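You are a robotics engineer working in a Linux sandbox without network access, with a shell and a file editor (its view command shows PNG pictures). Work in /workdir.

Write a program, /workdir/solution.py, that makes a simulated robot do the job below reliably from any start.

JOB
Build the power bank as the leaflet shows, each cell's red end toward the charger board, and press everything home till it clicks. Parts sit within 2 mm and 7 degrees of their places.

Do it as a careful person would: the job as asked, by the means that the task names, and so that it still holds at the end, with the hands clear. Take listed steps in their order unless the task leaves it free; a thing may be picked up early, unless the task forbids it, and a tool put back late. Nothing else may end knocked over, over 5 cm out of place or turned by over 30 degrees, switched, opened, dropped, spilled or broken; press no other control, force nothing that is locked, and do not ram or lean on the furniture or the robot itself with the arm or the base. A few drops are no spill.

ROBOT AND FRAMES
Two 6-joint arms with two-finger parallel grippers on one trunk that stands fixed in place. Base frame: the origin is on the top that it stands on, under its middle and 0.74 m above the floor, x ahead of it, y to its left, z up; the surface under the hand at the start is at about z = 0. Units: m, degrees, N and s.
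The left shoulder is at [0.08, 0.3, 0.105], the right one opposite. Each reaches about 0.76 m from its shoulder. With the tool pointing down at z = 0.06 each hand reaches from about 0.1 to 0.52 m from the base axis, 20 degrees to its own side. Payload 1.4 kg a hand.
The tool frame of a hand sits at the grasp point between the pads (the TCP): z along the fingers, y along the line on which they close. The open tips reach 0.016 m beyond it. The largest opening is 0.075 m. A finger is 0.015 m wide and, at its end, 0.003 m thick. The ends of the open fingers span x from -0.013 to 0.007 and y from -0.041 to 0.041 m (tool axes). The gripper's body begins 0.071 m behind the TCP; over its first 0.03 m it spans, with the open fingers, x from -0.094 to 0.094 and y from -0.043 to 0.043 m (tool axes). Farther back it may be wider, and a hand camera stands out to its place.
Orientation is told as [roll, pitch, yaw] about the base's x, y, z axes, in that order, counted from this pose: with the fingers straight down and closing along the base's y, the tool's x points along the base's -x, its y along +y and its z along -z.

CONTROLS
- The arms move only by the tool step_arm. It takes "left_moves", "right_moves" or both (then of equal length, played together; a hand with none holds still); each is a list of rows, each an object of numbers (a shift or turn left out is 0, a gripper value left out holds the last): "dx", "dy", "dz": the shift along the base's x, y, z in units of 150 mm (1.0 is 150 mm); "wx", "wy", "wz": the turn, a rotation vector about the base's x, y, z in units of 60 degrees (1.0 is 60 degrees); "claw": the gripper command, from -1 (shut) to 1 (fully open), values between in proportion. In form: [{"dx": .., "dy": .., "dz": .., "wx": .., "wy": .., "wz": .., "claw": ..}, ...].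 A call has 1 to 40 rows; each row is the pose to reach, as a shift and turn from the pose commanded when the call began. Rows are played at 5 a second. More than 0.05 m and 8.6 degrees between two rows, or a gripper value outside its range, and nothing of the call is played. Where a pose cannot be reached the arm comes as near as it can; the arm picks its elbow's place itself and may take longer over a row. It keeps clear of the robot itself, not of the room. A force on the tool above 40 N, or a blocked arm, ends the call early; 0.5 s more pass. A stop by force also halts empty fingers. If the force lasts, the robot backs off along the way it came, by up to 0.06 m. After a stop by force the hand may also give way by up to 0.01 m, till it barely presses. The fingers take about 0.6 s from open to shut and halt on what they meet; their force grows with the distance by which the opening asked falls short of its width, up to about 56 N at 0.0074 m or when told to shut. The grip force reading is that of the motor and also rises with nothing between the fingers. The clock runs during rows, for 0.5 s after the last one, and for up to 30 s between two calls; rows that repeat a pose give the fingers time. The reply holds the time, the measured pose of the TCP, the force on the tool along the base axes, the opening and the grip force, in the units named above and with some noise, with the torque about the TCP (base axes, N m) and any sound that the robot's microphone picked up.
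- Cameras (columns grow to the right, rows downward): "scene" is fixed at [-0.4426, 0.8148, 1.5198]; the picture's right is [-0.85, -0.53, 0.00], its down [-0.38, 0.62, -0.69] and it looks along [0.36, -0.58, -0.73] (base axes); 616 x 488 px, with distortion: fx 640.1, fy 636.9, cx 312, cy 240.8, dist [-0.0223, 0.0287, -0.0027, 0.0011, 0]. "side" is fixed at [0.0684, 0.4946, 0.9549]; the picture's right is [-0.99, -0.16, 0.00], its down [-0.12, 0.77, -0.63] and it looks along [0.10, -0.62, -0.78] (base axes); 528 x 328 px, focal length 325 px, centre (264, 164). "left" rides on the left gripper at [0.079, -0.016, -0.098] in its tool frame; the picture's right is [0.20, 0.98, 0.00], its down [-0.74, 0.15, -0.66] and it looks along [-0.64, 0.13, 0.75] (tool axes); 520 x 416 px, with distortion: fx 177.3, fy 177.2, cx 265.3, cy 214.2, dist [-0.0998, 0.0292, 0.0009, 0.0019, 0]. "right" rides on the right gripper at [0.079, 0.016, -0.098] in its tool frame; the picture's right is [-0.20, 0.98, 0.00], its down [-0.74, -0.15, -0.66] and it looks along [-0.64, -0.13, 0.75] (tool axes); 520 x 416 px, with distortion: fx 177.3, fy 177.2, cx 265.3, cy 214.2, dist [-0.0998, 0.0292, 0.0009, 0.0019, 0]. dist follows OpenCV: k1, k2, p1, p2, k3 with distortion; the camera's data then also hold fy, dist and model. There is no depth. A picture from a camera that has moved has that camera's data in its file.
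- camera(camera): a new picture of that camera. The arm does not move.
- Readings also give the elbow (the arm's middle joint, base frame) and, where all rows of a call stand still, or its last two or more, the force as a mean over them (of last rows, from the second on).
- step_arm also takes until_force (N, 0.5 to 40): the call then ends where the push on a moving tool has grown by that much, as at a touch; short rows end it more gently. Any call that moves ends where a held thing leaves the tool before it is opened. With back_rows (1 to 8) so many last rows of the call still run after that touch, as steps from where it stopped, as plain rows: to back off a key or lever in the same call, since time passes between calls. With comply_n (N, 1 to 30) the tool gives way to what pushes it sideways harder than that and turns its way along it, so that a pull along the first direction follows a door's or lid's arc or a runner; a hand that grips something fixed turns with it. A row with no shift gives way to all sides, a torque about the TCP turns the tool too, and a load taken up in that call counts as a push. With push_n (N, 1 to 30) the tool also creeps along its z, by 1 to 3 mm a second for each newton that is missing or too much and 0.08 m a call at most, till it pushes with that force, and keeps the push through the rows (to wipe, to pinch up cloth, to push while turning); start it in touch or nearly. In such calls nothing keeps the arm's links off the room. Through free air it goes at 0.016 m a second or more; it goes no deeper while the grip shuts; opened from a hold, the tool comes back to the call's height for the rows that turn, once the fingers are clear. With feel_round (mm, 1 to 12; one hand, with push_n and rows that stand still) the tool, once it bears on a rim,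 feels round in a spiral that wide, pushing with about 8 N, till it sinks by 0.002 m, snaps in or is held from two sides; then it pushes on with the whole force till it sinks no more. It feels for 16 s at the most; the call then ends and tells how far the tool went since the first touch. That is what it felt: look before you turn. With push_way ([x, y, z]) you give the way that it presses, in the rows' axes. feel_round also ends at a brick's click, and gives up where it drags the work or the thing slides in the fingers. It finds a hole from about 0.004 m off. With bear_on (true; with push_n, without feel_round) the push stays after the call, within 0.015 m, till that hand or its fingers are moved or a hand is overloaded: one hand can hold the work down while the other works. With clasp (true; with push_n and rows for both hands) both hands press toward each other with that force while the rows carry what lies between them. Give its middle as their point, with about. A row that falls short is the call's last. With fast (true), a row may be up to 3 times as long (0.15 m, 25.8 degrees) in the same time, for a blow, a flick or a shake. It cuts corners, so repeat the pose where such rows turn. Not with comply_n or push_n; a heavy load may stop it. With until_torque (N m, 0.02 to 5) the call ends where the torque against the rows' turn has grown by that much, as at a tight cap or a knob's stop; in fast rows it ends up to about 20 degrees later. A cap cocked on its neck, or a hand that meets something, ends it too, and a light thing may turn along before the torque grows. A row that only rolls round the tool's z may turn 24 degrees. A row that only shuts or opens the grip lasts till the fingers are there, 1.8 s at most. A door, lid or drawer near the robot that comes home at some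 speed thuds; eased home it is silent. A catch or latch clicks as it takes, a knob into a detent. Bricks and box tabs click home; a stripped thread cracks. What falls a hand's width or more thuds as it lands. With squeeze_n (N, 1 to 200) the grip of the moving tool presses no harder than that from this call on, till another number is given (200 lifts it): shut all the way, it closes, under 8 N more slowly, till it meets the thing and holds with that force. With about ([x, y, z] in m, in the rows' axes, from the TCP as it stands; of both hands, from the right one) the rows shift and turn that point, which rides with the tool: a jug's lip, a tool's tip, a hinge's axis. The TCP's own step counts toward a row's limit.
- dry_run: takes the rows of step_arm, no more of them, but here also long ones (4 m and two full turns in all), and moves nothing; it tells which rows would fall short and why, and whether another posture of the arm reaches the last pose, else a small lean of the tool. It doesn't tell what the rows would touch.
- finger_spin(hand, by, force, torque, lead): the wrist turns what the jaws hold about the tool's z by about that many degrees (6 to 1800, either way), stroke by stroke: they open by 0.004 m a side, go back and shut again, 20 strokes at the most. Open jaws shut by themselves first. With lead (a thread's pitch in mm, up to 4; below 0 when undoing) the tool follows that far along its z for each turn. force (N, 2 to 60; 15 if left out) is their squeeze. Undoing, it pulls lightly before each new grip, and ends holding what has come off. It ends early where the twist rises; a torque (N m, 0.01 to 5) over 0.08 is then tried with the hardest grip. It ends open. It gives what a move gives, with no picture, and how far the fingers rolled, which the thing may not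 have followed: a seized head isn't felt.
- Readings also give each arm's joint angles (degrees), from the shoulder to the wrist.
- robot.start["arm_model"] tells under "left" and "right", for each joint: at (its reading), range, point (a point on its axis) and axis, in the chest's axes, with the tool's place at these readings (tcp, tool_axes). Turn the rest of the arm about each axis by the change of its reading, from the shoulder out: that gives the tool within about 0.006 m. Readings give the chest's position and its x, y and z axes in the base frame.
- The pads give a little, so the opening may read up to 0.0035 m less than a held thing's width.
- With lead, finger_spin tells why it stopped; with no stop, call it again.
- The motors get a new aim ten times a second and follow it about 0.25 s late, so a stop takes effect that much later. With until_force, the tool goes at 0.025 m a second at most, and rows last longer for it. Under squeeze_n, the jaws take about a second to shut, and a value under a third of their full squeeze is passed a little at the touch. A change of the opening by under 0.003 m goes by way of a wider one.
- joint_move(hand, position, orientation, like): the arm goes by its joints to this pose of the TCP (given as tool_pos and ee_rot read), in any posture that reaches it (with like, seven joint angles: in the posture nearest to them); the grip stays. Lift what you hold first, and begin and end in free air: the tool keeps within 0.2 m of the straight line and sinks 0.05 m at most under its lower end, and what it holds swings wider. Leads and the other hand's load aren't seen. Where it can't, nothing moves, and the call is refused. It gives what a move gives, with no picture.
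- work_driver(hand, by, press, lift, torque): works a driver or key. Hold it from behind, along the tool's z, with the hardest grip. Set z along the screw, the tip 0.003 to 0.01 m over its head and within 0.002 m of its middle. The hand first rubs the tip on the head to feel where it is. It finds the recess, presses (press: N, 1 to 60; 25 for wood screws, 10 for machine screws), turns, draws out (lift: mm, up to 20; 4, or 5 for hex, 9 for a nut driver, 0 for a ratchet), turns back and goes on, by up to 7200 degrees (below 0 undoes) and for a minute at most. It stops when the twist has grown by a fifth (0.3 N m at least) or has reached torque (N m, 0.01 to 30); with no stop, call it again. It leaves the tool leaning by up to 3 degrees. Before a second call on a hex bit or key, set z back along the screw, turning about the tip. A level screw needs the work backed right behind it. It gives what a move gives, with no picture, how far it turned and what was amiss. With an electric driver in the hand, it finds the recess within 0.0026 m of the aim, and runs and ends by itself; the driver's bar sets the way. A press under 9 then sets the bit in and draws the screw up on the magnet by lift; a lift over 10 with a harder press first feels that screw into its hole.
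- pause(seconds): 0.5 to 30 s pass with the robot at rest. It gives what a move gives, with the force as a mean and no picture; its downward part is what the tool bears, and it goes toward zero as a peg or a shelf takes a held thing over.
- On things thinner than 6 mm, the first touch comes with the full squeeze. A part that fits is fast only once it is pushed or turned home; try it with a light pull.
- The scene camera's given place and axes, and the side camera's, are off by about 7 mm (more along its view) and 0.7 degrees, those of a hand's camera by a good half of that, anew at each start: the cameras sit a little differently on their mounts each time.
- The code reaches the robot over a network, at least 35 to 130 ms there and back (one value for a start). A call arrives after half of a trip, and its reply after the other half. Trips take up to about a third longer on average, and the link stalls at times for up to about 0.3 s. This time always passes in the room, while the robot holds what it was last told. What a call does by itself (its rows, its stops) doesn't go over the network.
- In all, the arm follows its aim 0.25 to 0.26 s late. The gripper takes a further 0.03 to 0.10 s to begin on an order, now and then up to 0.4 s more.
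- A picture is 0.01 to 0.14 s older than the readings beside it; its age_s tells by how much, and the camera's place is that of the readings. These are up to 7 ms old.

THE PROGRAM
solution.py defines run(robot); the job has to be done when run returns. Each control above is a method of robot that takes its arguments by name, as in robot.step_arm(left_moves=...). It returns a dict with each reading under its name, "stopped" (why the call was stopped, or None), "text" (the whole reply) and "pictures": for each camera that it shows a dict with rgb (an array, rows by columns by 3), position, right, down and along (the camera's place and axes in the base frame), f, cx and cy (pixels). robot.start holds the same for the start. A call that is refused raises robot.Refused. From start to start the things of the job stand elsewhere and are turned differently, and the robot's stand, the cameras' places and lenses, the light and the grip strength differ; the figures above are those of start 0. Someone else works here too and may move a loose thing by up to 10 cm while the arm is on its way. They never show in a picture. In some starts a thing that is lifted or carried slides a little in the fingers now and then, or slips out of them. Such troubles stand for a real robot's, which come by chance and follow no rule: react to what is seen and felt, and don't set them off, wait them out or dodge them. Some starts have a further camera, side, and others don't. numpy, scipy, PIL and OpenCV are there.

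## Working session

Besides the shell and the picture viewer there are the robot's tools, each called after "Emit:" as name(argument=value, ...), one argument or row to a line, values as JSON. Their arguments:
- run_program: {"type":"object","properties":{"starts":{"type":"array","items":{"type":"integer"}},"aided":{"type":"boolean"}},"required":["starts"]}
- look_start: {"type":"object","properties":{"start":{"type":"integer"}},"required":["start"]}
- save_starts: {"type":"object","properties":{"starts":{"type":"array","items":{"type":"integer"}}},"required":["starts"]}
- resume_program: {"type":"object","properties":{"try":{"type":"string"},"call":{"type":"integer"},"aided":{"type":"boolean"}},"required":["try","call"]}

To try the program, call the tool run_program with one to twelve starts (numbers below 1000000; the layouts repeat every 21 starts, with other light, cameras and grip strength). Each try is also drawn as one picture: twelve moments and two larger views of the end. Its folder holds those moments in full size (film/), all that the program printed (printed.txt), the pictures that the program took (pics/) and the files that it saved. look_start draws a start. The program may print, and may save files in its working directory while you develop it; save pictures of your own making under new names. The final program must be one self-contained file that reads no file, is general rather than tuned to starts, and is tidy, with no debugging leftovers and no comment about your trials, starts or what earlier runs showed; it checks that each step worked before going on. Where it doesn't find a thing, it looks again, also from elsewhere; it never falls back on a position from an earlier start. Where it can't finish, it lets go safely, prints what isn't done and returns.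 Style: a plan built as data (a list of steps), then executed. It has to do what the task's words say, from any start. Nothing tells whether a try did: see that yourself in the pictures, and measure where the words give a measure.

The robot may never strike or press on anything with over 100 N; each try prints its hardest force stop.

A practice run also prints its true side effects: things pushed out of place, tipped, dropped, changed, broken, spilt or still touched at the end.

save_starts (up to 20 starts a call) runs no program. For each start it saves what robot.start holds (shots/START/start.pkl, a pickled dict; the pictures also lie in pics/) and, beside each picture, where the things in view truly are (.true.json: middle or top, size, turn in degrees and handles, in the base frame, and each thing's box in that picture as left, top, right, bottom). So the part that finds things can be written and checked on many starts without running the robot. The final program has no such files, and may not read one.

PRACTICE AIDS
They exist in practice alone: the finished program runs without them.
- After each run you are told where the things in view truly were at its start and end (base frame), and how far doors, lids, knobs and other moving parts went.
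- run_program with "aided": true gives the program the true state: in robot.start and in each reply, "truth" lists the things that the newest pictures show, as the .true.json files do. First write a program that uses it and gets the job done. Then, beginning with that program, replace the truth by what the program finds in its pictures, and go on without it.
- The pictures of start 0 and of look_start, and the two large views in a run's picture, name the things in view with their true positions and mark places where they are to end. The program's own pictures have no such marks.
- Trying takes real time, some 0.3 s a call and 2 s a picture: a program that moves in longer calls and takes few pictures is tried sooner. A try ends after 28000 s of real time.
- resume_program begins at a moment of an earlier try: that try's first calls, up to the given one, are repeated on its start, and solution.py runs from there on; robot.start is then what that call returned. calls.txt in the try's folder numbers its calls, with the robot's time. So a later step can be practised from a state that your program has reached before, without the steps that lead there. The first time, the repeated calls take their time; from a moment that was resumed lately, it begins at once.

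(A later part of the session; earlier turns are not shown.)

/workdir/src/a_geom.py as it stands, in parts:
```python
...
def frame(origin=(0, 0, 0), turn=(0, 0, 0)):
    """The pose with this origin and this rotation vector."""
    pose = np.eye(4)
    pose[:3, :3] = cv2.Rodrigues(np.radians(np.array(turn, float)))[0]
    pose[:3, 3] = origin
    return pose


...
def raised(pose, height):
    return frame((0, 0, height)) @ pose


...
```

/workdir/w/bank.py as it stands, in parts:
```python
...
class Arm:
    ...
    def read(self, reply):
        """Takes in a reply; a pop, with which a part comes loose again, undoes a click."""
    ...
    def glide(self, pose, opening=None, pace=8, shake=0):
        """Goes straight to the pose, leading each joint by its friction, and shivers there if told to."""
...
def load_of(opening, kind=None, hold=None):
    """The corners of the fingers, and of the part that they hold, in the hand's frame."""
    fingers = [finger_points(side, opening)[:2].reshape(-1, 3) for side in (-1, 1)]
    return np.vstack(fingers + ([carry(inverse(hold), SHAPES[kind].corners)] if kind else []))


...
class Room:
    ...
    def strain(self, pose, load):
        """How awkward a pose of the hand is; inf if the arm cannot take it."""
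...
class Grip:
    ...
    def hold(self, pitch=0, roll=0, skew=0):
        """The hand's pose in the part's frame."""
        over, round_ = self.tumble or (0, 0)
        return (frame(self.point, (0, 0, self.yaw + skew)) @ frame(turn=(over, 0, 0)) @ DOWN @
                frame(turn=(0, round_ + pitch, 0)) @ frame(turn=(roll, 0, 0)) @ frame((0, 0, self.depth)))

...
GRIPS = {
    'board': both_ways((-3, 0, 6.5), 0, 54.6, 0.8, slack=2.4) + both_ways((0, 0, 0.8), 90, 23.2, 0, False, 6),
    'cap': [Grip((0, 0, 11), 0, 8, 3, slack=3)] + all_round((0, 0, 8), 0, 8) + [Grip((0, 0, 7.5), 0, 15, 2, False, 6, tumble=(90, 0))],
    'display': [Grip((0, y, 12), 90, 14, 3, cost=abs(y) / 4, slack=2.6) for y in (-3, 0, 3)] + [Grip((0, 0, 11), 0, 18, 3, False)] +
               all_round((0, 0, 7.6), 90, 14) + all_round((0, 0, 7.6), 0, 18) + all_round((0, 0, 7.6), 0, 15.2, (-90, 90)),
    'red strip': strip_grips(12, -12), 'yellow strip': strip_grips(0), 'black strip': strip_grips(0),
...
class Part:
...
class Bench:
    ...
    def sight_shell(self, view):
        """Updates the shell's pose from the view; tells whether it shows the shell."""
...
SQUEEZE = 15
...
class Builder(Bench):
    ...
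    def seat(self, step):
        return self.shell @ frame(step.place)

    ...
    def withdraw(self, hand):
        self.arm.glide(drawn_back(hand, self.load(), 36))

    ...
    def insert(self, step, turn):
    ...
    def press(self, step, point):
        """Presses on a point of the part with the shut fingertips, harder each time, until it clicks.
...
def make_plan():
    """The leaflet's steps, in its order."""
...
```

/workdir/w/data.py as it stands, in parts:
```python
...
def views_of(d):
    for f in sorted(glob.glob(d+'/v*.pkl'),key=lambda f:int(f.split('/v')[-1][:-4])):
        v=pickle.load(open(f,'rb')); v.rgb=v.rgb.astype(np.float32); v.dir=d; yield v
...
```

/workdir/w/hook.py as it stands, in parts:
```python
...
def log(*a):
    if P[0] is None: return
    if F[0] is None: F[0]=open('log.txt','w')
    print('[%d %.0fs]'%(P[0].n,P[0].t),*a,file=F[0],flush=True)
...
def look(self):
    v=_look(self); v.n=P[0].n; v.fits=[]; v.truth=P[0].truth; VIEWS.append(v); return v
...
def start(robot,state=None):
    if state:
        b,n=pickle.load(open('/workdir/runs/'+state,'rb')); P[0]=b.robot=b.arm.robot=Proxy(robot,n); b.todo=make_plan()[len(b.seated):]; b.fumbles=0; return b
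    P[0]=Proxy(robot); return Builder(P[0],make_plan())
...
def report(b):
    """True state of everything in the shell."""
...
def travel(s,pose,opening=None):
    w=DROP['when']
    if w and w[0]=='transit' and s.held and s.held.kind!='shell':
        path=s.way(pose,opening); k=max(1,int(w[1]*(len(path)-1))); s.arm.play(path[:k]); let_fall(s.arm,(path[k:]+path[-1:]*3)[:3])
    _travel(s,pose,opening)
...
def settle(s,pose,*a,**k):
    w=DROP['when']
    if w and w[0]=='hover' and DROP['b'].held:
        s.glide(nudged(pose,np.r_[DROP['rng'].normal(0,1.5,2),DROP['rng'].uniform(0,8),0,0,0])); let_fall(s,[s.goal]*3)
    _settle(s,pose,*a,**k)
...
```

```bash
cd /workdir; cat src/j_plan.py; cat w/hook.py; cat w/sol_drop.py; cat w/lg.sh; cat w/ed.py
```

```text
# ---------------------------------------------------------------- the plan

GENTLY = (3, 5, 6.5, 8, 9.5, 11, 13, 15, 18)
FIRMLY = (4, 8, 12, 16, 20, 24)


def straight_down(height):
    return [frame((0, 0, height)), frame()]


def one_end_first(way):
    """A cell has little room between the strips: one end dips in and slides up to its strip, then the rest follows."""
    return [frame((way * x, 0, z), (0, way * 8, 0)) for x, z in ((-3, 24.5), (-3, 14.5), (2, 14.5), (2, 5))]


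def turned_in(way, beyond):
    """A strip only just fits between the walls: it enters turned, is squared up, and slides that way to its backing."""
    start, end = -14 * way, beyond * way
    return [frame((x, 0, z), (0, 0, yaw)) for x, z, yaw in ((start, 24, 22), (start, 9.8, 22), (end, 9.8, 0), (end / 2, 0, 0))]


def make_plan():
    """The leaflet's steps, in its order."""
    plan = [Step('charger board', 'board', (-73.7, 0, 8.4), straight_down(20), [(0, 3, 1.6)], FIRMLY),
            Step('button cap', 'cap', (-68.3, -11.3, 12.7), [frame((0, 0, z)) for z in (9, 0.8, 2.4)], [(0, 0, 15)], GENTLY),
            Step('display', 'display', (-73.6, 3, 9.6), straight_down(19), [(0, 0, 15.2)], GENTLY)]
    plan += [Step(kind, kind, (x, 0, 3.9), turned_in(way, beyond), [(-5 * way, y, 17) for y in (20, -20)], (4, 7), clicks=False)
             for kind, x, way, beyond in (('red strip', -56, -1, 1.2), ('yellow strip', 14, 0, 0), ('black strip', 84, 1, 1.7))]
    plan += [Step(f'{lane} cell of the {row} row', 'cell', (x, y, 12.9), one_end_first(way), [(0, 0, 9)], FIRMLY)
             for row, x, way in (('first', -21, -1), ('second', 49, 1))
             for lane, y in (('middle', 0), ('right', -22.05), ('left', 22.05))]
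    plan += [Step(f'{row} strap', 'strap', (x, 0, 17.7), straight_down(10), [(0, y, 6) for y in (0, 22, -22)], FIRMLY)
             for row, x in (('first', -21), ('second', 49))]
    return plan + [Step('lid', 'lid', (0, 0, 21), straight_down(9), [(0, 0, 5.4), (-50, 0, 5.4), (60, 0, 5.4)], FIRMLY,
                        peeps=(45, -45))]


def run(robot):
    plan = make_plan()
    builder = Builder(robot, plan)
    try:
        builder.get_bearings()
        while plan:
            print(f'{builder.do_next().name}: in place')
    except (Trouble, robot.Refused) as trouble:
        print(f'Stopped: {trouble}. Not done: {", ".join(step.name for step in plan)}.')
    builder.stand_clear()
"""Development harness: logging, checkpoints, overlays."""
import sys; sys.path.insert(0,'/workdir/w')
import pickle, time, os, traceback
import bank
from bank import *
np.set_printoptions(precision=2,suppress=True,linewidth=200)
class Proxy:
    def __init__(s,robot,n=0): s.r=robot; s.n=n; s.start=robot.start; s.Refused=robot.Refused; s.t=0; s.truth=None
    def step_arm(s,**k):
        if s.n>LIMIT[0]: raise RuntimeError('too many calls')
        s.n+=1; r=s.r.step_arm(**k); s.t=r['t']; s.last=r
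        s.odd(r)
        return r
    def odd(s,r):
        extra=[l for l in r['text'].split('\n') if not l.startswith(('left_','right_','chest','t:','truth','right joints allow','left joints allow','stops so far','head pan')) and l.strip()]
        if r.get('stopped') or extra: log('   !!',r.get('stopped'),extra[:4])
    def camera(s,**k):
        s.n+=1; r=s.r.camera(**k); s.lastcam=r; s.truth=r.get('truth')
        if 'heard' in r['text']: log('  !! in camera call',[l for l in r['text'].split('\n') if 'heard' in l])
        return r
    def dry_run(s,**k):
        s.n+=1; r=s.r.dry_run(**k)
        if 'fall short' in r['text']: log('   ?? dry',len(k['right_moves']),r['text'].replace('\n',' ')[:230])
        if 'heard' in r['text']: log('  !! in dry run',r['text'])
        return r
    def pause(s,**k): s.n+=1; return s.r.pause(**k)
LIMIT=[2600]; RAW=[False]; P=[None]; DEPTH=[0]; F=[None]; VIEWS=[]
def log(*a):
    if P[0] is None: return
    if F[0] is None: F[0]=open('log.txt','w')
    print('[%d %.0fs]'%(P[0].n,P[0].t),*a,file=F[0],flush=True)
def short(x):
    if isinstance(x,np.ndarray) and x.shape==(4,4): return 'P(%.1f,%.1f,%.1f h%.1f t%.1f)'%(*x[:3,3],heading(x[:3,0]),min(angle_between(x[:3,2],UP),angle_between(x[:3,2],-UP)))
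    if isinstance(x,Part): return '%s@%s'%(x.kind,short(x.pose))
    if isinstance(x,Step): return x.name
    if isinstance(x,Posture): return '%s(%d)'%('askew' if x.askew else 'flat',len(x.sights))
    if isinstance(x,View): return 'v%d'%getattr(x,'n',-1)
    if isinstance(x,Pick): return 'Pick(%s y%d w%.0f o%.0f %s)'%(short(x.reach),x.grip.yaw,x.grip.width,x.opening,x.grip.tumble)
    if isinstance(x,Fit): return 'Fit(%s s%.2f v%.2f)'%(short(x.pose),x.support,x.seen)
    if isinstance(x,(list,tuple)): return '('+' '.join(short(i) for i in x[:6])+')' if len(x)<=6 else '[%d]'%len(x)
    if isinstance(x,np.ndarray): return str(x.round(2)) if x.size<=24 else 'arr'
    if isinstance(x,(float,np.floating)): return '%.2f'%x
    return str(x)[:40]
def trace(cls,name,after=None):
    if not hasattr(cls,name): return
    f=getattr(cls,name)
    def g(self,*a,**k):
        before=' '.join(short(x) for x in a)+' '+' '.join('%s=%s'%(n,short(x)) for n,x in k.items()); DEPTH[0]+=1
        try: r=f(self,*a,**k)
        except Trouble as e:
            DEPTH[0]-=1; log(' '*DEPTH[0]+name,before,'TROUBLE',e); raise
        DEPTH[0]-=1; log(' '*DEPTH[0]+name,before,'->',short(r),after(self,a,k,r) if after else ''); return r
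    setattr(cls,name,g)
_look=Bench.look
def look(self):
    v=_look(self); v.n=P[0].n; v.fits=[]; v.truth=P[0].truth; VIEWS.append(v); return v
Bench.look=look
_fit=View.fit
def fit(self,shape,*a,**k):
    f=_fit(self,shape,*a,**k)
    if hasattr(self,'fits'): self.fits.append(([n for n,s in [*SHAPES.items(),*LOOKS.items()] if s is shape][0],f))
    return f
View.fit=fit
def flush():
    for v in VIEWS:
        w=View(np.clip(v.rgb,0,255).round().astype(np.uint8),v.lens,v.joints,v.hand,v.mount,v.opening); w.n,w.fits,w.truth=v.n,v.fits,v.truth
        pickle.dump(w,open('v%d.pkl'%v.n,'wb'))
    VIEWS.clear()
def save(b,tag):
    r=b.robot; b.robot=b.arm.robot=None; pickle.dump((b,r.n),open('state_%s.pkl'%tag,'wb')); b.robot=b.arm.robot=r; flush(); log('=== SAVED',tag,'call',r.n)
def recal(b,run):
    import glob
    V=[pickle.load(open(f,'rb')) for f in sorted(glob.glob('/workdir/runs/%s/v*.pkl'%run))]
    for v in V: v.rgb=v.rgb.astype(np.float32)
    b.calibrate(V); b.loose=[p for p in b.loose if p.worth>.2]
def start(robot,state=None):
    if state:
        b,n=pickle.load(open('/workdir/runs/'+state,'rb')); P[0]=b.robot=b.arm.robot=Proxy(robot,n); b.todo=make_plan()[len(b.seated):]; b.fumbles=0; return b
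    P[0]=Proxy(robot); return Builder(P[0],make_plan())
lastfit=lambda s,a,k,r: short(a[0].fits[-1][1]) if a[0].fits else ''
err=lambda s,a,k,r: 'err %s F %s'%(short(offset(s.pose,a[0])),short(s.force))
for n in ('choose','pick_up','align','insert','press','find','put_down','choose_shell','resting_place','seems_placed','recover','fetch','fused','lower','find_shell','fasten','examine','kept_in_grip','stand_clear'): trace(Builder,n)
trace(Builder,'close_in',lambda s,a,k,r:'END '+short(VIEWS[-1].fits[-1][1])); trace(Bench,'locate',lambda s,a,k,r:versus(s,a[0].kind,a[0].pose) if r else '')
trace(Bench,'calibrate',lambda s,a,k,r:short(s.shell)+short(s.arm.chain.errors))
trace(Chain,'calibrate'); trace(Room,'measure',lambda s,a,k,r:short(s.wall)+short(s.stand)+str([(int(a),int(b)) for a,b in zip(s.leaflets,s.leaflets[1:]) if b-a>11]))
trace(Bench,'fit_mount',lambda s,a,k,r:short(offset(s.mount,s.given)))
trace(Bench,'get_bearings',lambda s,a,k,r:'\n'+'\n'.join('     %s %.2f'%(short(p),p.worth) for p in s.loose))
trace(Bench,'sight_shell',lastfit); trace(Bench,'sight_held',lambda s,a,k,r:lastfit(s,a,k,r)+' held '+short(s.held.pose)+' '+versus(s,s.held.kind,a[0].hand@s.held.pose))
trace(Arm,'settle',err); trace(Arm,'make_up',err); trace(Arm,'glide',err); trace(Arm,'push',err); trace(Arm,'grip',lambda s,a,k,r:'%.1f at %s'%(s.opening,short(s.pose)))
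NAME={'shell':'shell','lid':'bank lid','cell':'green cell','strap':'strap','board':'charger','display':'display','cap':'button cap','red strip':'red contact','yellow strip':'yellow contact','black strip':'black contact'}
def true_in_shell(kind,near,truth=None):
    truth=truth or P[0].truth or []; sh=[t for t in truth if 'bank shell' in t['name']]
    if not sh: return 'no shell'
    sh=sh[0]; S=frame(1000*np.array(sh['centre'])-(0,0,12),(0,0,sh['yaw']))
    c=[(carry(inverse(S),1000*np.array(t['centre'])),t) for t in truth if NAME[kind] in t['name']]
    if not c: return 'none'
    p,t=min(c,key=lambda x:length(x[0]-near)); return 'TRUE (%.1f,%.1f,%.1f) y%.0f t%.0f foot%.0f'%(*p,wrapped(t['yaw']-sh['yaw']),t['tilt'],1000*t['foot_top_z'][0])
def versus(b,kind,pose):
    if P[0] is None: return ''
    L=inverse(b.shell)@pose; m=carry(L,SHAPES[kind].middle)
    return 'EST (%.1f,%.1f,%.1f) y%.0f t%.0f '%(*m,heading(L[:3,0]),angle_between(L[:3,2],UP))+true_in_shell(kind,m)
def guarded(f):
    def run(robot):
        t=time.time()
        try: f(robot)
        except Exception: log(traceback.format_exc()); print(traceback.format_exc()[-600:])
        flush(); print('calls',P[0].n,'sim %.0f real %.0f cpu %.0f'%(P[0].t,time.time()-t,time.process_time()))
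    return run

def report(b):
    """True state of everything in the shell."""
    truth=P[0].truth or []; sh=[t for t in truth if 'bank shell' in t['name']]
    if not sh: return 'no shell'
    sh=sh[0]; S=frame(1000*np.array(sh['centre'])-(0,0,12),(0,0,sh['yaw'])); out=['shell %s %s'%(sh['centre'],sh['yaw'])]
    for t in truth:
        p=carry(inverse(S),1000*np.array(t['centre']))
        if t is not sh and abs(p[0])<100 and abs(p[1])<40: out.append('%s(%.0f,%.0f,%.0f y%.0f t%.0f)'%(t['name'].split()[-1] if 'strip' not in t['name'] else t['name'].split()[0],*p,wrapped(t['yaw']-sh['yaw']),t['tilt']))
    return ' '.join(out)
def explore(b,last=99,go_on=False):
    while b.todo and len(b.seated)<=last:
        plan_drop(b)
        try: step=b.do_next()
        except Trouble as e:
            log('STEP FAILED',b.todo[0].name,e); save(b,'failed%d'%len(b.todo) if go_on else 'failed')
            if not go_on or b.held: break
            k=b.todo.pop(0).kind; b.loose=[p for p in b.loose if not (p.kind==k and p.strayed)]; continue
        b.look(); log('STATE',step.name,report(b)); save(b,len(b.seated))
    b.stand_clear(); b.look()
DROP={'odds':{},'when':None,'rng':np.random.default_rng(),'b':None}
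def plan_drop(b):
    r=DROP['rng']; k=b.todo[0].kind; DROP['b']=b
    DROP['when']=None if r.random()>=DROP['odds'].get(k.split()[-1],0) else ('transit',r.uniform(.1,1)) if r.random()<.65 else ('hover',0)
def let_fall(arm,path):
    DROP['when']=None; log('FORCED DROP',DROP['b'].held.kind,short(arm.pose))
    arm.play(path,arm.opening+7); raise Trouble('the held thing left the tool')
_travel=Bench.travel
def travel(s,pose,opening=None):
    w=DROP['when']
    if w and w[0]=='transit' and s.held and s.held.kind!='shell':
        path=s.way(pose,opening); k=max(1,int(w[1]*(len(path)-1))); s.arm.play(path[:k]); let_fall(s.arm,(path[k:]+path[-1:]*3)[:3])
    _travel(s,pose,opening)
Bench.travel=travel
_settle=Arm.settle
def settle(s,pose,*a,**k):
    w=DROP['when']
    if w and w[0]=='hover' and DROP['b'].held:
        s.glide(nudged(pose,np.r_[DROP['rng'].normal(0,1.5,2),DROP['rng'].uniform(0,8),0,0,0])); let_fall(s,[s.goal]*3)
    _settle(s,pose,*a,**k)
Arm.settle=settle
_recover=Builder.recover
def recover(s):
    log('MISHAP',sys.exc_info()[1]); _recover(s)
Builder.recover=recover
import sys; sys.path.insert(0,'/workdir/w')
from hook import *
@guarded
def run(robot):
    DROP['odds']=dict(board=.4,cap=.5,display=.5,strip=.35,cell=.3,strap=.4,lid=.7)
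    b=start(robot); b.get_bearings(); save(b,0); explore(b,go_on=True)
#!/bin/sh
# lg.sh RUN START [from-call] [to-call] : condensed log
awk -v a=${3:-0} -v b=${4:-99999} '{n=substr($1,2)+0; if ($1 ~ /^\[/ && n>=a && n<=b) print}' /workdir/runs/$(printf %03d $1)_start$2/log.txt | grep -v -E "SAVED|calibrate|let_go|find |insert .*->|pick_up.*->|fetch|fasten|TROUBLE|align .*->|sight_shell.*True|lower .*True|kept_in_grip.*True|(glide|push|settle).*-> None err \[ ?-?[01]\.[0-9]* +-?[01]\.[0-9]* +-?[01]\..*F \[ ?-?[0-3]\.[0-9]* +-?[0-3]\.[0-9]* +-?[0-${Z:-3}]\.[0-9]* *\]${X:+|$X}" | sed -E 's/ +/ /g; s/(err \[ ?[^ ]+ [^ ]+ [^ ]+)[^]]*/\1/; s/ arr( [^ ]*| \(.*\))? -> (True|False) Fit\(P\([^)]*\)/ \2/; s/close_in .*END/close_in/; s/locate .*->/locate/; s/(sight_loose v[0-9]+) .*->/\1/; s/(choose [a-z ]*) -> .*Pick/\1 Pick/; s/^\[([0-9]+) [0-9]+s\]/\1/; s/-> None //; s/push P\([^)]*\)/push/; s/(STATE [a-z ]*) shell .* ([a-z]+\([^)]*\))$/\1/; s/(grip .*) at P.*/\1/; s/ of the (first|second) row//; s/lower P\([^)]*\)/lower/; s/ (pace|shake|within|tries)=[0-9.]*//g' | cut -c1-${W:-170}
def sub(f,a,b):
    f='/workdir/src/'+f; s=open(f).read(); assert s.count(a)==1,(f,a,s.count(a)); open(f,'w').write(s.replace(a,b))
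def between(f,a,b,new):
    f='/workdir/src/'+f; s=open(f).read(); i=s.index(a); j=s.index(b,i) if b else len(s); open(f,'w').write(s[:i]+new+s[j:])
```

```bash
cd /workdir; python w/sum.py 39 57 59 63 48 53 | cut -c1-260 | head -90
```

```text
== start 48 steps 0 calls 397 sim 704
  ..69:find_shell; 85:put_down; 110:the held thing left the tool; 160:no board is to be seen within reach; 195:no board is to be seen within reach; 230:no board is to be seen within reach; FAILED; 245:the cap has moved; 257:gone; 278:the held thing left the to
== start 53 steps 1 calls 414 sim 678
  ..166:POP; 174:find_shell; 186:examine; 205:find_shell; 217:examine; 236:find_shell; 248:examine; 293:the cap does not go in; 300:the cap is not where it was gripped; 310:the cap or the shell has moved; 333:put_down; 333:there is no room to lay the cap down;
== start 57 steps 1 calls 253 sim 574
  1 charger board: 87:the held thing left the tool; 99:gone
  ..169:the held thing left the tool; 201:put_down; 222:put_down; 222:there is no room to lay the cap down; 227:put_down; 227:there is no room to lay the cap down; 229:put_down; 229:there is no room to lay the cap down; 231:put_down; 231:there is no room to la
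== start 59 steps 0 calls 423 sim 775
  ..94:the held thing left the tool; 105:gone; 141:no board is to be seen within reach; 179:no board is to be seen within reach; 219:no board is to be seen within reach; FAILED; 252:the held thing left the tool; 291:find_shell; 303:examine; 315:the cap has fal
== start 63 steps 0 calls 364 sim 724
  ..74:find_shell; 91:put_down; 114:the held thing left the tool; 125:gone; 161:no board is to be seen within reach; 201:no board is to be seen within reach; 239:no board is to be seen within reach; FAILED; 255:the cap has moved; 279:the held thing left the to
```

```bash
cd /workdir; W=200 sh w/lg.sh 39 57 160 235 | head -60; cat w/data.py; cat w/show.py | head -40
```

```text
162 make_up P(467.1,-53.7,9.0 h-49.8 t0.0) 1.60 err [-0.3 -0.18 1.29] F [-3.9 -3.8 -0.6]
163 grip 0 15 6.5
164 glide P(467.1,-53.7,21.0 h-49.8 t0.0) err [ 0.82 0.16 2.46] F [-0.7 0.9 -0.7]
168 FORCED DROP cap P(298.0,-130.0,51.9 h-135.2 t0.4)
169 MISHAP the held thing left the tool
170 grip 0 0.1
173 recover 
173 choose_shell button cap 
185 fused flat(4) (v176 v179 v182 v185) -> (3.88 Fit(P(301.9,-127.6,20.1 h-96.7 t90.0) s0.97 v1.00)) 
185 fused askew(4) (v176 v179 v182 v185) -> (2.88 Fit(P(302.1,-127.4,19.5 h102.7 t87.5) s1.00 v1.00)) 
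185 fused askew(4) (v176 v179 v182 v185) -> (3.08 Fit(P(302.0,-127.5,19.9 h-3.5 t89.2) s1.00 v1.00)) 
185 fused askew(3) (v176 v179 v182 v185) -> (1.98 Fit(P(300.8,-142.6,19.1 h162.8 t81.3) s1.00 v0.47)) 
185 fused askew(3) (v176 v179 v182 v185) -> (1.46 Fit(P(300.5,-142.4,17.5 h165.4 t71.1) s1.00 v0.81)) 
185 locate Fit(P(300.2,-142.5,20.0 h83.3 t90.0) s0.97 v1.00) EST (-71.2,20.9,20.0) y83 t90 TRUE (-70.3,21.5,20.0) y-100 t89 foot14
186 choose button cap Pick(P(-0.6,0.2,7.9 h-15.0 t84.0) y0 w8 o12 (0, 264))) 
190 close_in Fit(P(300.1,-141.5,20.2 h-6.1 t90.0) s1.00 v0.92)
191 make_up P(300.8,-133.6,20.8 h-94.6 t16.1) 1.60 err [ 1.28 0.27 -0.54] F [ 0.3 -0.8 0.7]
192 grip 0 15 7.3
194 resting_place button cap cap@P(8.2,0.0,-1.1 h0.0 t84.0) P(0.2,0.0,8.3 h0.0 t84.0) Grip(point=(0, 0, 8), yaw=0, width=8, de -> P(210.0,-500.0,4.7 h-150.0 t90.0) 
198 sight_held v198 True s1.00 v0.47) held P(9.3,0.0,0.1 h0.0 t83.8) EST (294.4,-86.8,44.6) y63 t90 TRUE (295.2,-85.4,46.0) y28 t89 foot40
200 grip 18 18.4
201 put_down button cap 
201 choose_shell button cap 
214 fused flat(4) (v204 v207 v211 v214) -> (4.00 Fit(P(211.4,-498.5,4.6 h31.8 t89.9) s1.00 v1.00)) 
214 fused flat(4) (v204 v207 v211 v214) -> (3.92 Fit(P(198.4,-506.2,4.6 h26.9 t90.0) s1.00 v1.00)) 
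214 fused flat(4) (v204 v207 v211 v214) -> (4.00 Fit(P(198.4,-506.2,4.6 h-139.5 t90.0) s1.00 v1.00)) 
214 fused flat(4) (v204 v207 v211 v214) -> (4.00 Fit(P(198.4,-506.2,4.6 h40.8 t90.0) s1.00 v1.00)) 
214 fused flat(4) (v204 v207 v211 v214) -> (4.00 Fit(P(211.3,-498.5,4.6 h44.2 t90.0) s0.97 v1.00)) 
214 fused askew(4) (v204 v207 v211 v214) -> (3.33 Fit(P(198.5,-506.2,3.7 h47.7 t85.3) s1.00 v1.00)) 
214 locate Fit(P(211.4,-498.5,4.6 h31.8 t89.9) s1.00 v1.00) EST (292.9,-86.7,4.4) y84 t90 TRUE (295.1,-87.4,4.0) y28 t90 foot-2
215 choose button cap Pick(P(-1.6,0.0,4.3 h-0.0 t60.0) y0 w8 o20 (0, 60))) 
218 glide P(201.2,-504.5,19.2 h-149.4 t30.1) None err [ 0.87 0.38 2.38] F [-0.6 -0.5 -0.3]
218 settle P(201.2,-504.5,19.2 h-149.4 t30.1) err [ 0.87 0.38 2.38] F [-0.6 -0.5 -0.3]
219 close_in Fit(P(211.7,-498.4,4.6 h42.5 t90.0) s1.00 v1.00)
220 make_up P(208.0,-500.5,6.2 h-149.6 t30.0) 1.60 err [-0.58 0.25 -0.41] F [ 0.2 -0.8 -0.3]
221 grip 0 15 7.0
222 glide P(208.0,-500.5,18.2 h-149.6 t30.0) err [-0.38 0.48 -2.54] F [-0.2 -0.4 -0.2]
222 resting_place button cap cap@P(-3.5,0.0,3.3 h180.0 t60.0) P(1.2,0.0,4.7 h180.0 t60.0) Grip(point=(0, 0, 8), yaw=0, width=8, de 
222 MISHAP there is no room to lay the cap down
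223 grip 0 7.0
227 recover 
227 resting_place button cap cap@P(-3.5,0.0,3.3 h180.0 t60.0) P(1.2,0.0,4.7 h180.0 t60.0) Grip(point=(0, 0, 8), yaw=0, width=8, de 
227 MISHAP there is no room to lay the cap down
228 grip 0 7.0
229 recover 
229 resting_place button cap cap@P(-3.5,0.0,3.3 h180.0 t60.0) P(1.2,0.0,4.7 h180.0 t60.0) Grip(point=(0, 0, 8), yaw=0, width=8, de 
229 MISHAP there is no room to lay the cap down
230 grip 0 7.0
231 recover 
231 resting_place button cap cap@P(-3.5,0.0,3.3 h180.0 t60.0) P(1.2,0.0,4.7 h180.0 t60.0) Grip(point=(0, 0, 8), yaw=0, width=8, de 
231 MISHAP there is no room to lay the cap down
232 grip 0 7.0
233 recover 
233 resting_place button cap cap@P(-3.5,0.0,3.3 h180.0 t60.0) P(1.2,0.0,4.7 h180.0 t60.0) Grip(point=(0, 0, 8), yaw=0, width=8, de 
233 MISHAP there is no room to lay the cap down
234 grip 0 7.0
235 recover 
235 resting_place button cap cap@P(-3.5,0.0,3.3 h180.0 t60.0) P(1.2,0.0,4.7 h180.0 t60.0) Grip(point=(0, 0, 8), yaw=0, width=8, de 
235 MISHAP there is no room to lay the cap down
from show import *
from hook import NAME
def views_of(d):
    for f in sorted(glob.glob(d+'/v*.pkl'),key=lambda f:int(f.split('/v')[-1][:-4])):
        v=pickle.load(open(f,'rb')); v.rgb=v.rgb.astype(np.float32); v.dir=d; yield v
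def tpose(kind,t):
    P=truth_pose(t)
    if kind=='cell': P[2,3]=1000*t['centre'][2]
    return P
def bench_of(d,tag=0):
    return pickle.load(open(d+'/state_%s.pkl'%tag,'rb'))
def to_vision(d):
    b,n=bench_of(d)
    for v in views_of(d):
        sh=[t for t in (v.truth or []) if 'bank shell' in t['name']]
        if sh and v.n<=n: T=truth_pose(sh[0])
        if v.n>n: break
    return raised(levelled(b.shell)@inverse(T),.7),b
def true_parts(v,M,kind): return [M@tpose(kind,t) for t in (v.truth or []) if NAME[kind] in t['name'] and (t['tilt']<10 or kind=='cell')]
from dev import *
import glob
def load(run,n):
    r,s=str(run).split('_') if '_' in str(run) else (run,'*')
    d=glob.glob('/workdir/runs/%03d_start%s'%(int(r),s))[0]; v=pickle.load(open(f'{d}/v{n}.pkl','rb')); v.rgb=v.rgb.astype(np.float32); return v
def crop(v,box,size,items=(),gam=.7):
    im=(255*(np.clip(v.rgb,0,255)/255)**gam).astype(np.uint8); x0,y0,x1,y1=box; sc=size/(x1-x0)
    o=cv2.resize(im[y0:y1,x0:x1],None,fx=sc,fy=sc,interpolation=cv2.INTER_CUBIC)
    for shape,pose in items:
        e=v.edges(shape,pose)[0]
        if len(e):
            for p in v.traced(e,pose)[0]: cv2.circle(o,(int(((p[0]-x0+.5)*sc-.5)*16),int(((p[1]-y0+.5)*sc-.5)*16)),12,(255,0,255),-1,cv2.LINE_AA,4)
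    return o
def around_point(v,p,half=60):
    u=np.clip(v.pixels(np.array(p,float)),(half,half*3//4),(520-half,416-half*3//4)).astype(int); return (u[0]-half,u[1]-half*3//4,u[0]+half,u[1]+half*3//4)
if __name__=='__main__':
    # show.py run_start n1,n2 [x0,y0,x1,y1 | @x,y,z,half] [raw|both]
    run=sys.argv[1]; ns=sys.argv[2].split(','); spec=sys.argv[3] if len(sys.argv)>3 else '110,40,410,260'; ims=[];lab=[]
    both=len(sys.argv)>4 and sys.argv[4]=='both'; raw=len(sys.argv)>4 and sys.argv[4]=='raw'
    for n in ns:
        v=load(run,n); last={}
        if spec[0]=='@': q=list(map(float,spec[1:].split(','))); box=around_point(v,q[:3],int(q[3]))
        else: box=tuple(map(int,spec.split(',')))
        for k,f in v.fits:
            if k not in last or f.support>=last[k].support-.1: last[k]=f
        size=600 if len(ns)*(1+both)<=4 else 420
        if both or raw: ims.append(crop(v,box,size)); lab.append(n)
        if not raw: ims.append(crop(v,box,size,[(SHAPES[k],f.pose) for k,f in last.items() if f.support>.3])); lab.append(n)
    sheet(ims,min(len(ims),2 if size==600 else 3),'/workdir/w/a.png',labels=lab)
```

```bash
cd /workdir; W=190 sh w/lg.sh 39 53 70 300 | grep -v fused | head -120
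```

```text
72 measure [24] P(53.9,-643.9,0.0 h-91.0 t0.0)P(495.6,-284.8,0.0 h2.0 t0.0)[]
72 get_bearings 
72 choose_shell charger board 
78 locate Fit(P(200.5,-2.2,13.8 h-89.3 t0.0) s0.87 v1.00) EST (-200.8,93.0,17.8) y-26 t0 TRUE (-199.2,93.6,18.0) y-26 t0 foot13
81 choose charger board Pick(P(-3.0,0.0,5.7 h-0.0 t0.0) y180 w55 o67 ())) 
85 close_in Fit(P(201.6,-2.4,14.0 h-89.3 t0.0) s0.70 v1.00)
86 make_up P(201.6,0.6,19.7 h-89.3 t0.0) 1.60 err [-0.31 1.19 0.56] F [ 0.7 2.7 -0.1]
87 grip 0 15 54.5
93 sight_held v93 True s0.77 v0.89) held P(4.3,-0.0,5.8 h-0.0 t0.4) EST (-74.2,-0.6,46.1) y-0 t1 TRUE (-74.7,-1.2,46.0) y0 t1 foot41
96 sight_held v96 True s0.76 v0.89) held P(4.4,-0.0,5.8 h-0.0 t0.5) EST (-72.9,-1.2,32.2) y-0 t0 TRUE (-72.0,-0.3,32.0) y0 t1 foot28
98 sight_held v98 True s0.76 v0.89) held P(4.4,-0.0,5.7 h-0.0 t0.5) EST (-74.2,-0.2,33.0) y0 t0 TRUE (-73.4,-0.8,33.0) y0 t1 foot28
101 sight_held v101 True s0.76 v0.89) held P(4.5,-0.0,5.6 h-0.0 t0.6) EST (-74.8,-0.1,32.1) y-0 t0 TRUE (-73.8,0.6,32.0) y-1 t1 foot28
104 sight_held v104 True s0.75 v0.89) held P(4.5,-0.0,5.6 h-0.0 t0.6) EST (-73.2,-1.3,32.4) y-0 t0 TRUE (-72.5,-1.2,32.0) y0 t1 foot28
107 sight_held v107 True s0.78 v0.89) held P(4.5,-0.0,5.5 h-0.0 t0.6) EST (-74.6,-0.5,32.9) y-0 t0 TRUE (-73.4,-0.8,32.0) y-1 t1 foot27
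109 sight_held v109 True s0.73 v0.89) held P(4.5,-0.0,5.4 h-0.0 t0.5) EST (-73.9,-0.1,25.3) y0 t0 TRUE (-72.9,0.1,25.0) y0 t1 foot20
110 grip 57.00 57.3
112 seems_placed charger board -> True 
117 !! None ['heard: snap']
119 press charger board (0 3 1.60) -> True 
120 STATE charger board
120 choose_shell button cap 
126 locate Fit(P(116.7,-239.6,1.0 h93.4 t0.1) s1.00 v1.00) EST (-27.8,-89.4,8.8) y157 t0 TRUE (-26.2,-88.8,8.0) y-30 t0 foot0
127 ?? dry 10 right hand would fall short: row 10 (row 10: the arm would meet the robot's body; short by 0.008 m and 2.0 degrees; no clear posture reaches the last pose from here; it does wi
130 choose button cap Pick(P(0.0,0.6,8.1 h90.0 t12.0) y0 w8 o20 ())) 
136 close_in Fit(P(114.7,-239.4,0.8 h91.7 t0.1) s1.00 v1.00)
137 make_up P(114.1,-239.4,8.9 h-178.3 t12.1) 1.60 err [ 0.71 -0.4 0.38] F [-0.4 0.4 -1.4]
138 grip 0 15 6.7
144 sight_held v144 True s0.82 v0.31) held P(-1.8,0.0,8.0 h180.0 t12.0) EST (-66.3,-14.6,48.1) y119 t0 TRUE (-64.9,-12.9,48.0) y23 t0 foot40
147 sight_held v147 True s1.00 v0.31) held P(-1.7,0.0,8.1 h180.0 t12.0) EST (-68.2,-12.2,29.3) y120 t0 TRUE (-67.6,-11.6,29.0) y24 t0 foot21
150 sight_held v150 True s1.00 v0.28) held P(-1.7,0.0,8.2 h180.0 t12.0) EST (-67.9,-11.5,29.1) y120 t0 TRUE (-67.6,-11.6,29.0) y24 t0 foot21
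153 sight_held v153 True s0.91 v0.31) held P(-1.6,0.0,8.3 h180.0 t12.0) EST (-68.6,-12.0,22.6) y120 t0 TRUE (-67.6,-11.6,23.0) y24 t0 foot15
154 grip 11 10.9
156 seems_placed button cap -> True 
162 push 5 err [ 0.1 -0.78 0.47] F [-0.9 -1.4 4.4]
164 push 8 err [ 0.27 -0.95 0.27] F [-0.8 0.4 5.8]
165 push 9.50 err [ 0.18 -0.96 0.17] F [ 0.1 -1. 7.8]
166 !! None ['heard: snap, pop']
166 push 11 err [ 0.09 -0.96 -0.92] F [-0.5 -0.3 8.5]
167 push 13 err [ 0.08 -1.05 -1.02] F [-0.2 -0.5 9.3]
168 push 15 err [ 0.08 -1.05 -1.12] F [-1. 0.2 11.5]
169 push 18 err [-0.04 -1.33 -1.32] F [ 0.3 0.7 13.9]
171 press button cap (0 0 15) -> True 
174 find_shell 
186 locate Fit(P(166.2,-167.5,13.7 h86.7 t0.0) s0.94 v1.00) EST (-68.3,-11.0,21.1) y150 t0 TRUE (-68.5,-11.1,20.0) y24 t0 foot13
186 examine button cap -> False 
187 seems_placed button cap -> True 
195 push 8 err [ 0.39 0.19 -0.3] F [0.5 0.9 4.2]
196 push 9.50 err [ 0.31 -0.24 -0.87] F [-0.7 -0.9 7. ]
197 push 11 err [ 0.38 -0.42 -0.87] F [-0.5 -0.8 8.1]
198 push 13 err [ 0.44 -0.69 -1.07] F [-1.8 0.4 10.1]
199 push 15 err [ 0.37 -0.61 -1.27] F [-0.9 -0.4 11.8]
200 push 18 err [ 0.09 -0.74 -1.42] F [ 0.3 0.8 13.6]
202 press button cap (0 0 15) -> True 
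205 find_shell 
217 locate Fit(P(166.5,-167.5,13.6 h159.3 t0.1) s0.97 v1.00) EST (-68.5,-11.0,20.9) y-137 t0 TRUE (-68.5,-11.1,20.0) y24 t0 foot13
217 examine button cap -> False 
218 seems_placed button cap -> True 
226 push 8 err [ 0.59 -0.6 -0.76] F [-0.4 -0.2 6. ]
227 push 9.50 err [ 0.75 -0.86 -0.85] F [-0.4 0.7 6.9]
228 push 11 err [ 0.34 -0.66 -0.98] F [-0.3 -1. 7.9]
229 push 13 err [ 0.33 -0.75 -1.08] F [-0.5 -0.4 8.9]
230 push 15 err [ 0.45 -1.48 -1.37] F [-0.5 -1.3 12.1]
231 push 18 err [ 0.29 -1.44 -1.7] F [-2.3 -1.5 14.8]
233 press button cap (0 0 15) -> True 
236 find_shell 
248 locate Fit(P(166.0,-167.1,28.2 h-5.6 t0.1) s0.96 v0.69) EST (-68.3,-11.2,19.8) y58 t180 TRUE (-68.5,-11.1,20.0) y24 t0 foot13
248 examine button cap -> False 
248 choose_shell button cap 
260 locate Fit(P(166.1,-167.5,13.7 h141.1 t0.1) s0.92 v1.00) EST (-69.1,-11.1,20.6) y-155 t0 TRUE (-68.5,-11.1,20.0) y24 t0 foot13
263 choose button cap Pick(P(-0.0,-0.0,8.0 h30.0 t0.0) y0 w8 o20 ())) 
268 close_in Fit(P(166.4,-167.5,13.8 h141.1 t0.2) s1.00 v0.92)
269 make_up P(166.4,-167.5,21.8 h171.1 t0.2) 1.60 err [-0.32 0.31 -0.28] F [0. 0.8 0. ]
270 grip 0 15 6.4
276 sight_held v276 True s0.56 v0.25) held P(-0.9,0.0,7.3 h180.0 t0.1) EST (-67.0,-12.5,46.9) y119 t0 TRUE (-65.4,-13.8,47.0) y89 t0 foot39
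277 glide P(165.8,-167.4,29.1 h-122.8 t0.1) None err [ 0.66 -1.59 7.27] F [ 0.3 -1.3 6.5]
278 settle P(165.8,-167.4,29.1 h-122.8 t0.1) err [ 0.63 -1.55 7.13] F [-0.6 -1.2 6.1]
279 sight_held v279 True s1.00 v0.25) held P(-1.2,0.0,9.1 h180.0 t0.6) EST (-66.9,-11.3,34.5) y120 t1 TRUE (-67.6,-11.6,36.0) y91 t0 foot28
281 settle P(165.5,-167.9,29.9 h-123.2 t0.7) err [ 0.5 -0.84 6.68] F [0.2 1.4 7. ]
282 sight_held v282 True s1.00 v0.22) held P(-1.2,0.0,9.1 h180.0 t0.7) EST (-67.4,-11.3,35.9) y120 t0 TRUE (-67.6,-11.6,36.0) y90 t1 foot28
284 settle P(165.2,-167.7,30.3 h-123.2 t0.8) err [ 0.94 -0.78 6.36] F [1.3 2. 6.9]
285 sight_held v285 True s1.00 v0.25) held P(-1.3,0.0,9.1 h180.0 t0.8) EST (-67.5,-11.0,35.7) y120 t0 TRUE (-67.6,-11.6,36.0) y90 t1 foot28
287 settle P(165.1,-167.1,30.3 h-123.3 t0.8) err [ 0.31 -1.19 6.13] F [-0.4 -0.6 6. ]
288 sight_held v288 True s1.00 v0.25) held P(-1.3,0.0,9.1 h180.0 t0.9) EST (-67.0,-11.7,35.5) y120 t0 TRUE (-66.7,-12.0,36.0) y90 t1 foot28
290 settle P(164.8,-167.3,30.2 h-123.4 t0.9) err [ 0.49 -1.19 6.17] F [-0.9 0.3 4.6]
291 sight_held v291 True s1.00 v0.25) held P(-1.4,0.0,9.1 h180.0 t1.0) EST (-67.2,-11.4,35.6) y120 t1 TRUE (-66.7,-12.0,36.0) y90 t1 foot28
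292 glide P(164.7,-167.3,26.2 h-123.4 t0.9) err [ 0.69 -1.26 9.68] F [-0.3 -0.5 9.3]
293 glide P(164.7,-167.3,26.2 h-123.4 t0.9) err [ 0.55 -0.97 9.28] F [-0.2 -1.4 8.9]
293 lower -> False 
293 MISHAP the cap does not go in
294 grip 0 6.4
295 recover 
300 sight_held v300 False s0.75 v0.22) held P(-1.4,0.0,9.1 h180.0 t1.0) EST (-68.3,-11.6,49.6) y120 t0 TRUE (-68.1,-12.5,50.0) y90 t1 foot42
300 MISHAP the cap is not where it was gripped
```

```bash
cd /workdir/w; cat > t64.py <<'E'
from data import *
import sys
d='/workdir/runs/'+sys.argv[1]; a,b=int(sys.argv[2]),int(sys.argv[3])
import hook
last=None
for v in views_of(d):
    if a<=v.n<=b and v.truth:
        hook.P[0]=type('x',(),{'truth':v.truth})()
        r=hook.report(None)
        if r!=last: print(v.n,r)
        last=r
E
python t64.py 039_start53 105 335 | cut -c1-200; grep -l "pop" ../runs/03[5-9]*/log.txt; grep -h -B3 -A1 "pop" ../runs/03[4-9]*/log.txt | cut -c1-170 | head -70
```

```text
107 shell [0.239, -0.223, 0.012] -63.0 board(-73,-1,32 y-1 t1)
109 shell [0.239, -0.223, 0.012] -63.0 board(-73,0,25 y0 t1)
112 shell [0.239, -0.223, 0.012] -63.0 board(-73,0,14 y0 t0)
120 shell [0.239, -0.223, 0.012] -63.0 board(-73,0,13 y0 t0)
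144 shell [0.239, -0.223, 0.012] -63.0 board(-73,0,13 y0 t0) cap(-65,-13,48 y23 t0)
147 shell [0.239, -0.223, 0.012] -63.0 board(-73,0,13 y0 t0) cap(-68,-12,29 y24 t0)
153 shell [0.239, -0.222, 0.012] -63.0 board(-73,0,13 y0 t0) cap(-68,-12,23 y24 t0)
156 shell [0.239, -0.222, 0.012] -63.0 board(-73,0,13 y0 t0) cap(-68,-12,22 y24 t0)
174 shell [0.239, -0.223, 0.012] -63.0 board(-74,1,13 y0 t0) cap(-69,-11,20 y24 t0)
276 shell [0.238, -0.223, 0.012] -63.0 board(-78,-13,39 y65 t0) cap(-65,-14,47 y89 t0)
279 shell [0.238, -0.223, 0.012] -63.0 board(-80,-12,28 y66 t2) cap(-68,-12,36 y91 t0)
282 shell [0.238, -0.223, 0.012] -63.0 board(-80,-12,28 y66 t2) cap(-68,-12,36 y90 t1)
285 shell [0.238, -0.223, 0.012] -63.0 board(-80,-12,28 y65 t2) cap(-68,-12,36 y90 t1)
288 shell [0.237, -0.222, 0.012] -63.0 board(-80,-12,28 y65 t1) cap(-67,-12,36 y90 t1)
291 shell [0.237, -0.222, 0.012] -63.0 board(-80,-12,28 y65 t2) cap(-67,-12,36 y90 t1)
300 shell [0.237, -0.222, 0.012] -63.0 board(-81,-13,42 y65 t1) cap(-68,-12,50 y90 t1)
307 shell [0.237, -0.222, 0.012] -63.0 board(-81,-11,43 y65 t1) cap(-69,-11,50 y90 t1)
310 shell [0.237, -0.222, 0.012] -63.0 board(-81,-11,28 y65 t2) cap(-68,-12,36 y89 t1)
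316 shell [0.237, -0.222, 0.012] -63.0
../runs/039_start53/log.txt
[163 214s]   push P(166.3,-167.4,29.9 h-153.5 t0.2) 6.50  -> None err [ 0.19 -0.87  0.47  0.1  -0.32  0.08] F [-1.5 -1.1  3.6]
[164 215s]   push P(166.3,-167.4,29.9 h-153.5 t0.2) 8  -> None err [ 0.27 -0.95  0.27  0.11 -0.32  0.08] F [-0.8  0.4  5.8]
[165 216s]   push P(166.3,-167.4,29.9 h-153.5 t0.2) 9.50  -> None err [ 0.18 -0.96  0.17  0.11 -0.32  0.08] F [ 0.1 -1.   7.8]
[166 217s]    !! None ['heard: snap, pop']
[166 217s]   push P(166.3,-167.4,29.9 h-153.5 t0.2) 11  -> None err [ 0.09 -0.96 -0.92 -0.19 -0.13  0.06] F [-0.5 -0.3  8.5]
```

```bash
cd /workdir
cat > solution.py <<'E'
import sys; sys.path.insert(0,'/workdir/w')
from hook import *
@guarded
def run(robot):
    b=start(robot,'039_start53/state_1.pkl'); arm=b.arm
    arm.read(robot.start); arm.aim,arm.goal=arm.reading,arm.joints
    arm.settle(arm.pose,within=.5,tries=4)
    plan=make_plan(); b.seated.append(Part('cap',frame(plan[1].place)))
    b.sight_shell(b.look()); log(report(b))
    b.clicks=arm.clicks
    for point in ((0,3,1.6),(-4.5,21,7.3),(-4.5,-21,7.3)):
        b.press(plan[0],point); b.look(); log('AFTER',point,arm.clicks-b.clicks,report(b))
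        if arm.clicks>b.clicks: break
    # pull test on the board
    g=GRIPS['board']; seat=b.seat(plan[0])
    grip=min(g[:2],key=lambda g:b.room.strain(seat@g.hold(),load_of(58)))
    hand=seat@grip.hold()
    b.travel(raised(hand,30),57.5); arm.settle(raised(hand,20),57.5); b.sight_shell(b.look()); hand=b.seat(plan[0])@grip.hold(); arm.settle(raised(hand,20),57.5)
    arm.glide(hand,pace=4,shake=.6); arm.grip(0,SQUEEZE)
    for h in (2,4,6):
        arm.glide(raised(hand,h)); b.look(); log('PULL',h,report(b))
    arm.glide(hand,shake=.6); arm.grip(57); b.withdraw(hand); b.look(); log(report(b))
    b.clicks=arm.clicks
    b.press(plan[0],(0,3,1.6)); b.look(); log('AFTER',arm.clicks-b.clicks,report(b))
E
tail -3 runs/039_start53/calls.txt; sed -n 168,176p runs/039_start53/calls.txt | cut -c1-150
```

```text
413 677.8 s step_arm
414 677.8 s camera
415 677.9 s camera
168 219.6 s step_arm
169 220.8 s step_arm
170 221.6 s step_arm
171 223.2 s step_arm
172 223.3 s dry_run
173 225.2 s step_arm
174 225.2 s camera
175 225.5 s dry_run
176 226.9 s step_arm
```

Emit:
resume_program(
  try="039_start53",
  call=171,
  aided=true,
)

```text
start 53: the program ran to its end; ended at 330 s after 64 calls; force stops 0; side effects: pb button is still touched; picture: runs/040_start53/film.png
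truly, at the start (base frame, m): white bank shell middle [0.239, -0.223, 0.012], turned -63.0 degrees; red contact strip middle [0.319, -0.026, 0.014], turned 1.0 degrees; yellow contact strip middle [0.365, -0.026, 0.014], turned 1.0 degrees; black contact strip middle [0.411, -0.025, 0.014], turned 1.0 degrees; charger board middle [0.232, -0.003, 0.018], turned -89.0 degrees; level display middle [0.493, -0.225, 0.008], turned -41.0 degrees; blue button cap middle [0.148, -0.24, 0.008], turned -93.0 degrees; round green cell middle [0.346, -0.595, 0.009], turned -136.0 degrees; round green cell middle [0.424, -0.377, 0.014], turned 9.0 degrees; round green cell middle [0.139, -0.559, 0.009], turned 40.0 degrees; round green cell middle [0.337, -0.275, 0.009], turned -86.0 degrees; round green cell middle [0.423, -0.433, 0.014], turned 128.0 degrees; round green cell middle [0.444, -0.543, 0.009], turned -77.0 degrees; orange cell strap middle [0.251, -0.522, 0.013], turned -85.0 degrees; orange cell strap middle [0.35, -0.513, 0.013], turned -85.0 degrees; blue bank lid middle [0.405, -0.23, 0.019], turned -90.0 degrees
truly, at the end (base frame, m): white bank shell middle [0.246, -0.214, 0.012], turned -67.0 degrees; red contact strip middle [0.319, -0.026, 0.014], turned 1.0 degrees; yellow contact strip middle [0.365, -0.026, 0.014], turned 1.0 degrees; black contact strip middle [0.411, -0.025, 0.014], turned 1.0 degrees; charger board middle [0.216, -0.147, 0.022], turned -67.0 degrees; level display middle [0.493, -0.225, 0.008], turned -41.0 degrees; blue button cap middle [0.208, -0.157, 0.03], turned -42.0 degrees; round green cell middle [0.346, -0.595, 0.009], turned -136.0 degrees; round green cell middle [0.424, -0.377, 0.014], turned 9.0 degrees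; round green cell middle [0.139, -0.559, 0.009], turned 40.0 degrees; round green cell middle [0.337, -0.275, 0.009], turned -86.0 degrees; round green cell middle [0.423, -0.433, 0.014], turned 128.0 degrees; round green cell middle [0.444, -0.543, 0.009], turned -77.0 degrees; orange cell strap middle [0.251, -0.522, 0.013], turned -85.0 degrees; orange cell strap middle [0.35, -0.513, 0.013], turned -85.0 degrees; blue bank lid middle [0.405, -0.23, 0.019], turned -90.0 degrees
calls 184 sim 330 real 77 cpu 2
```

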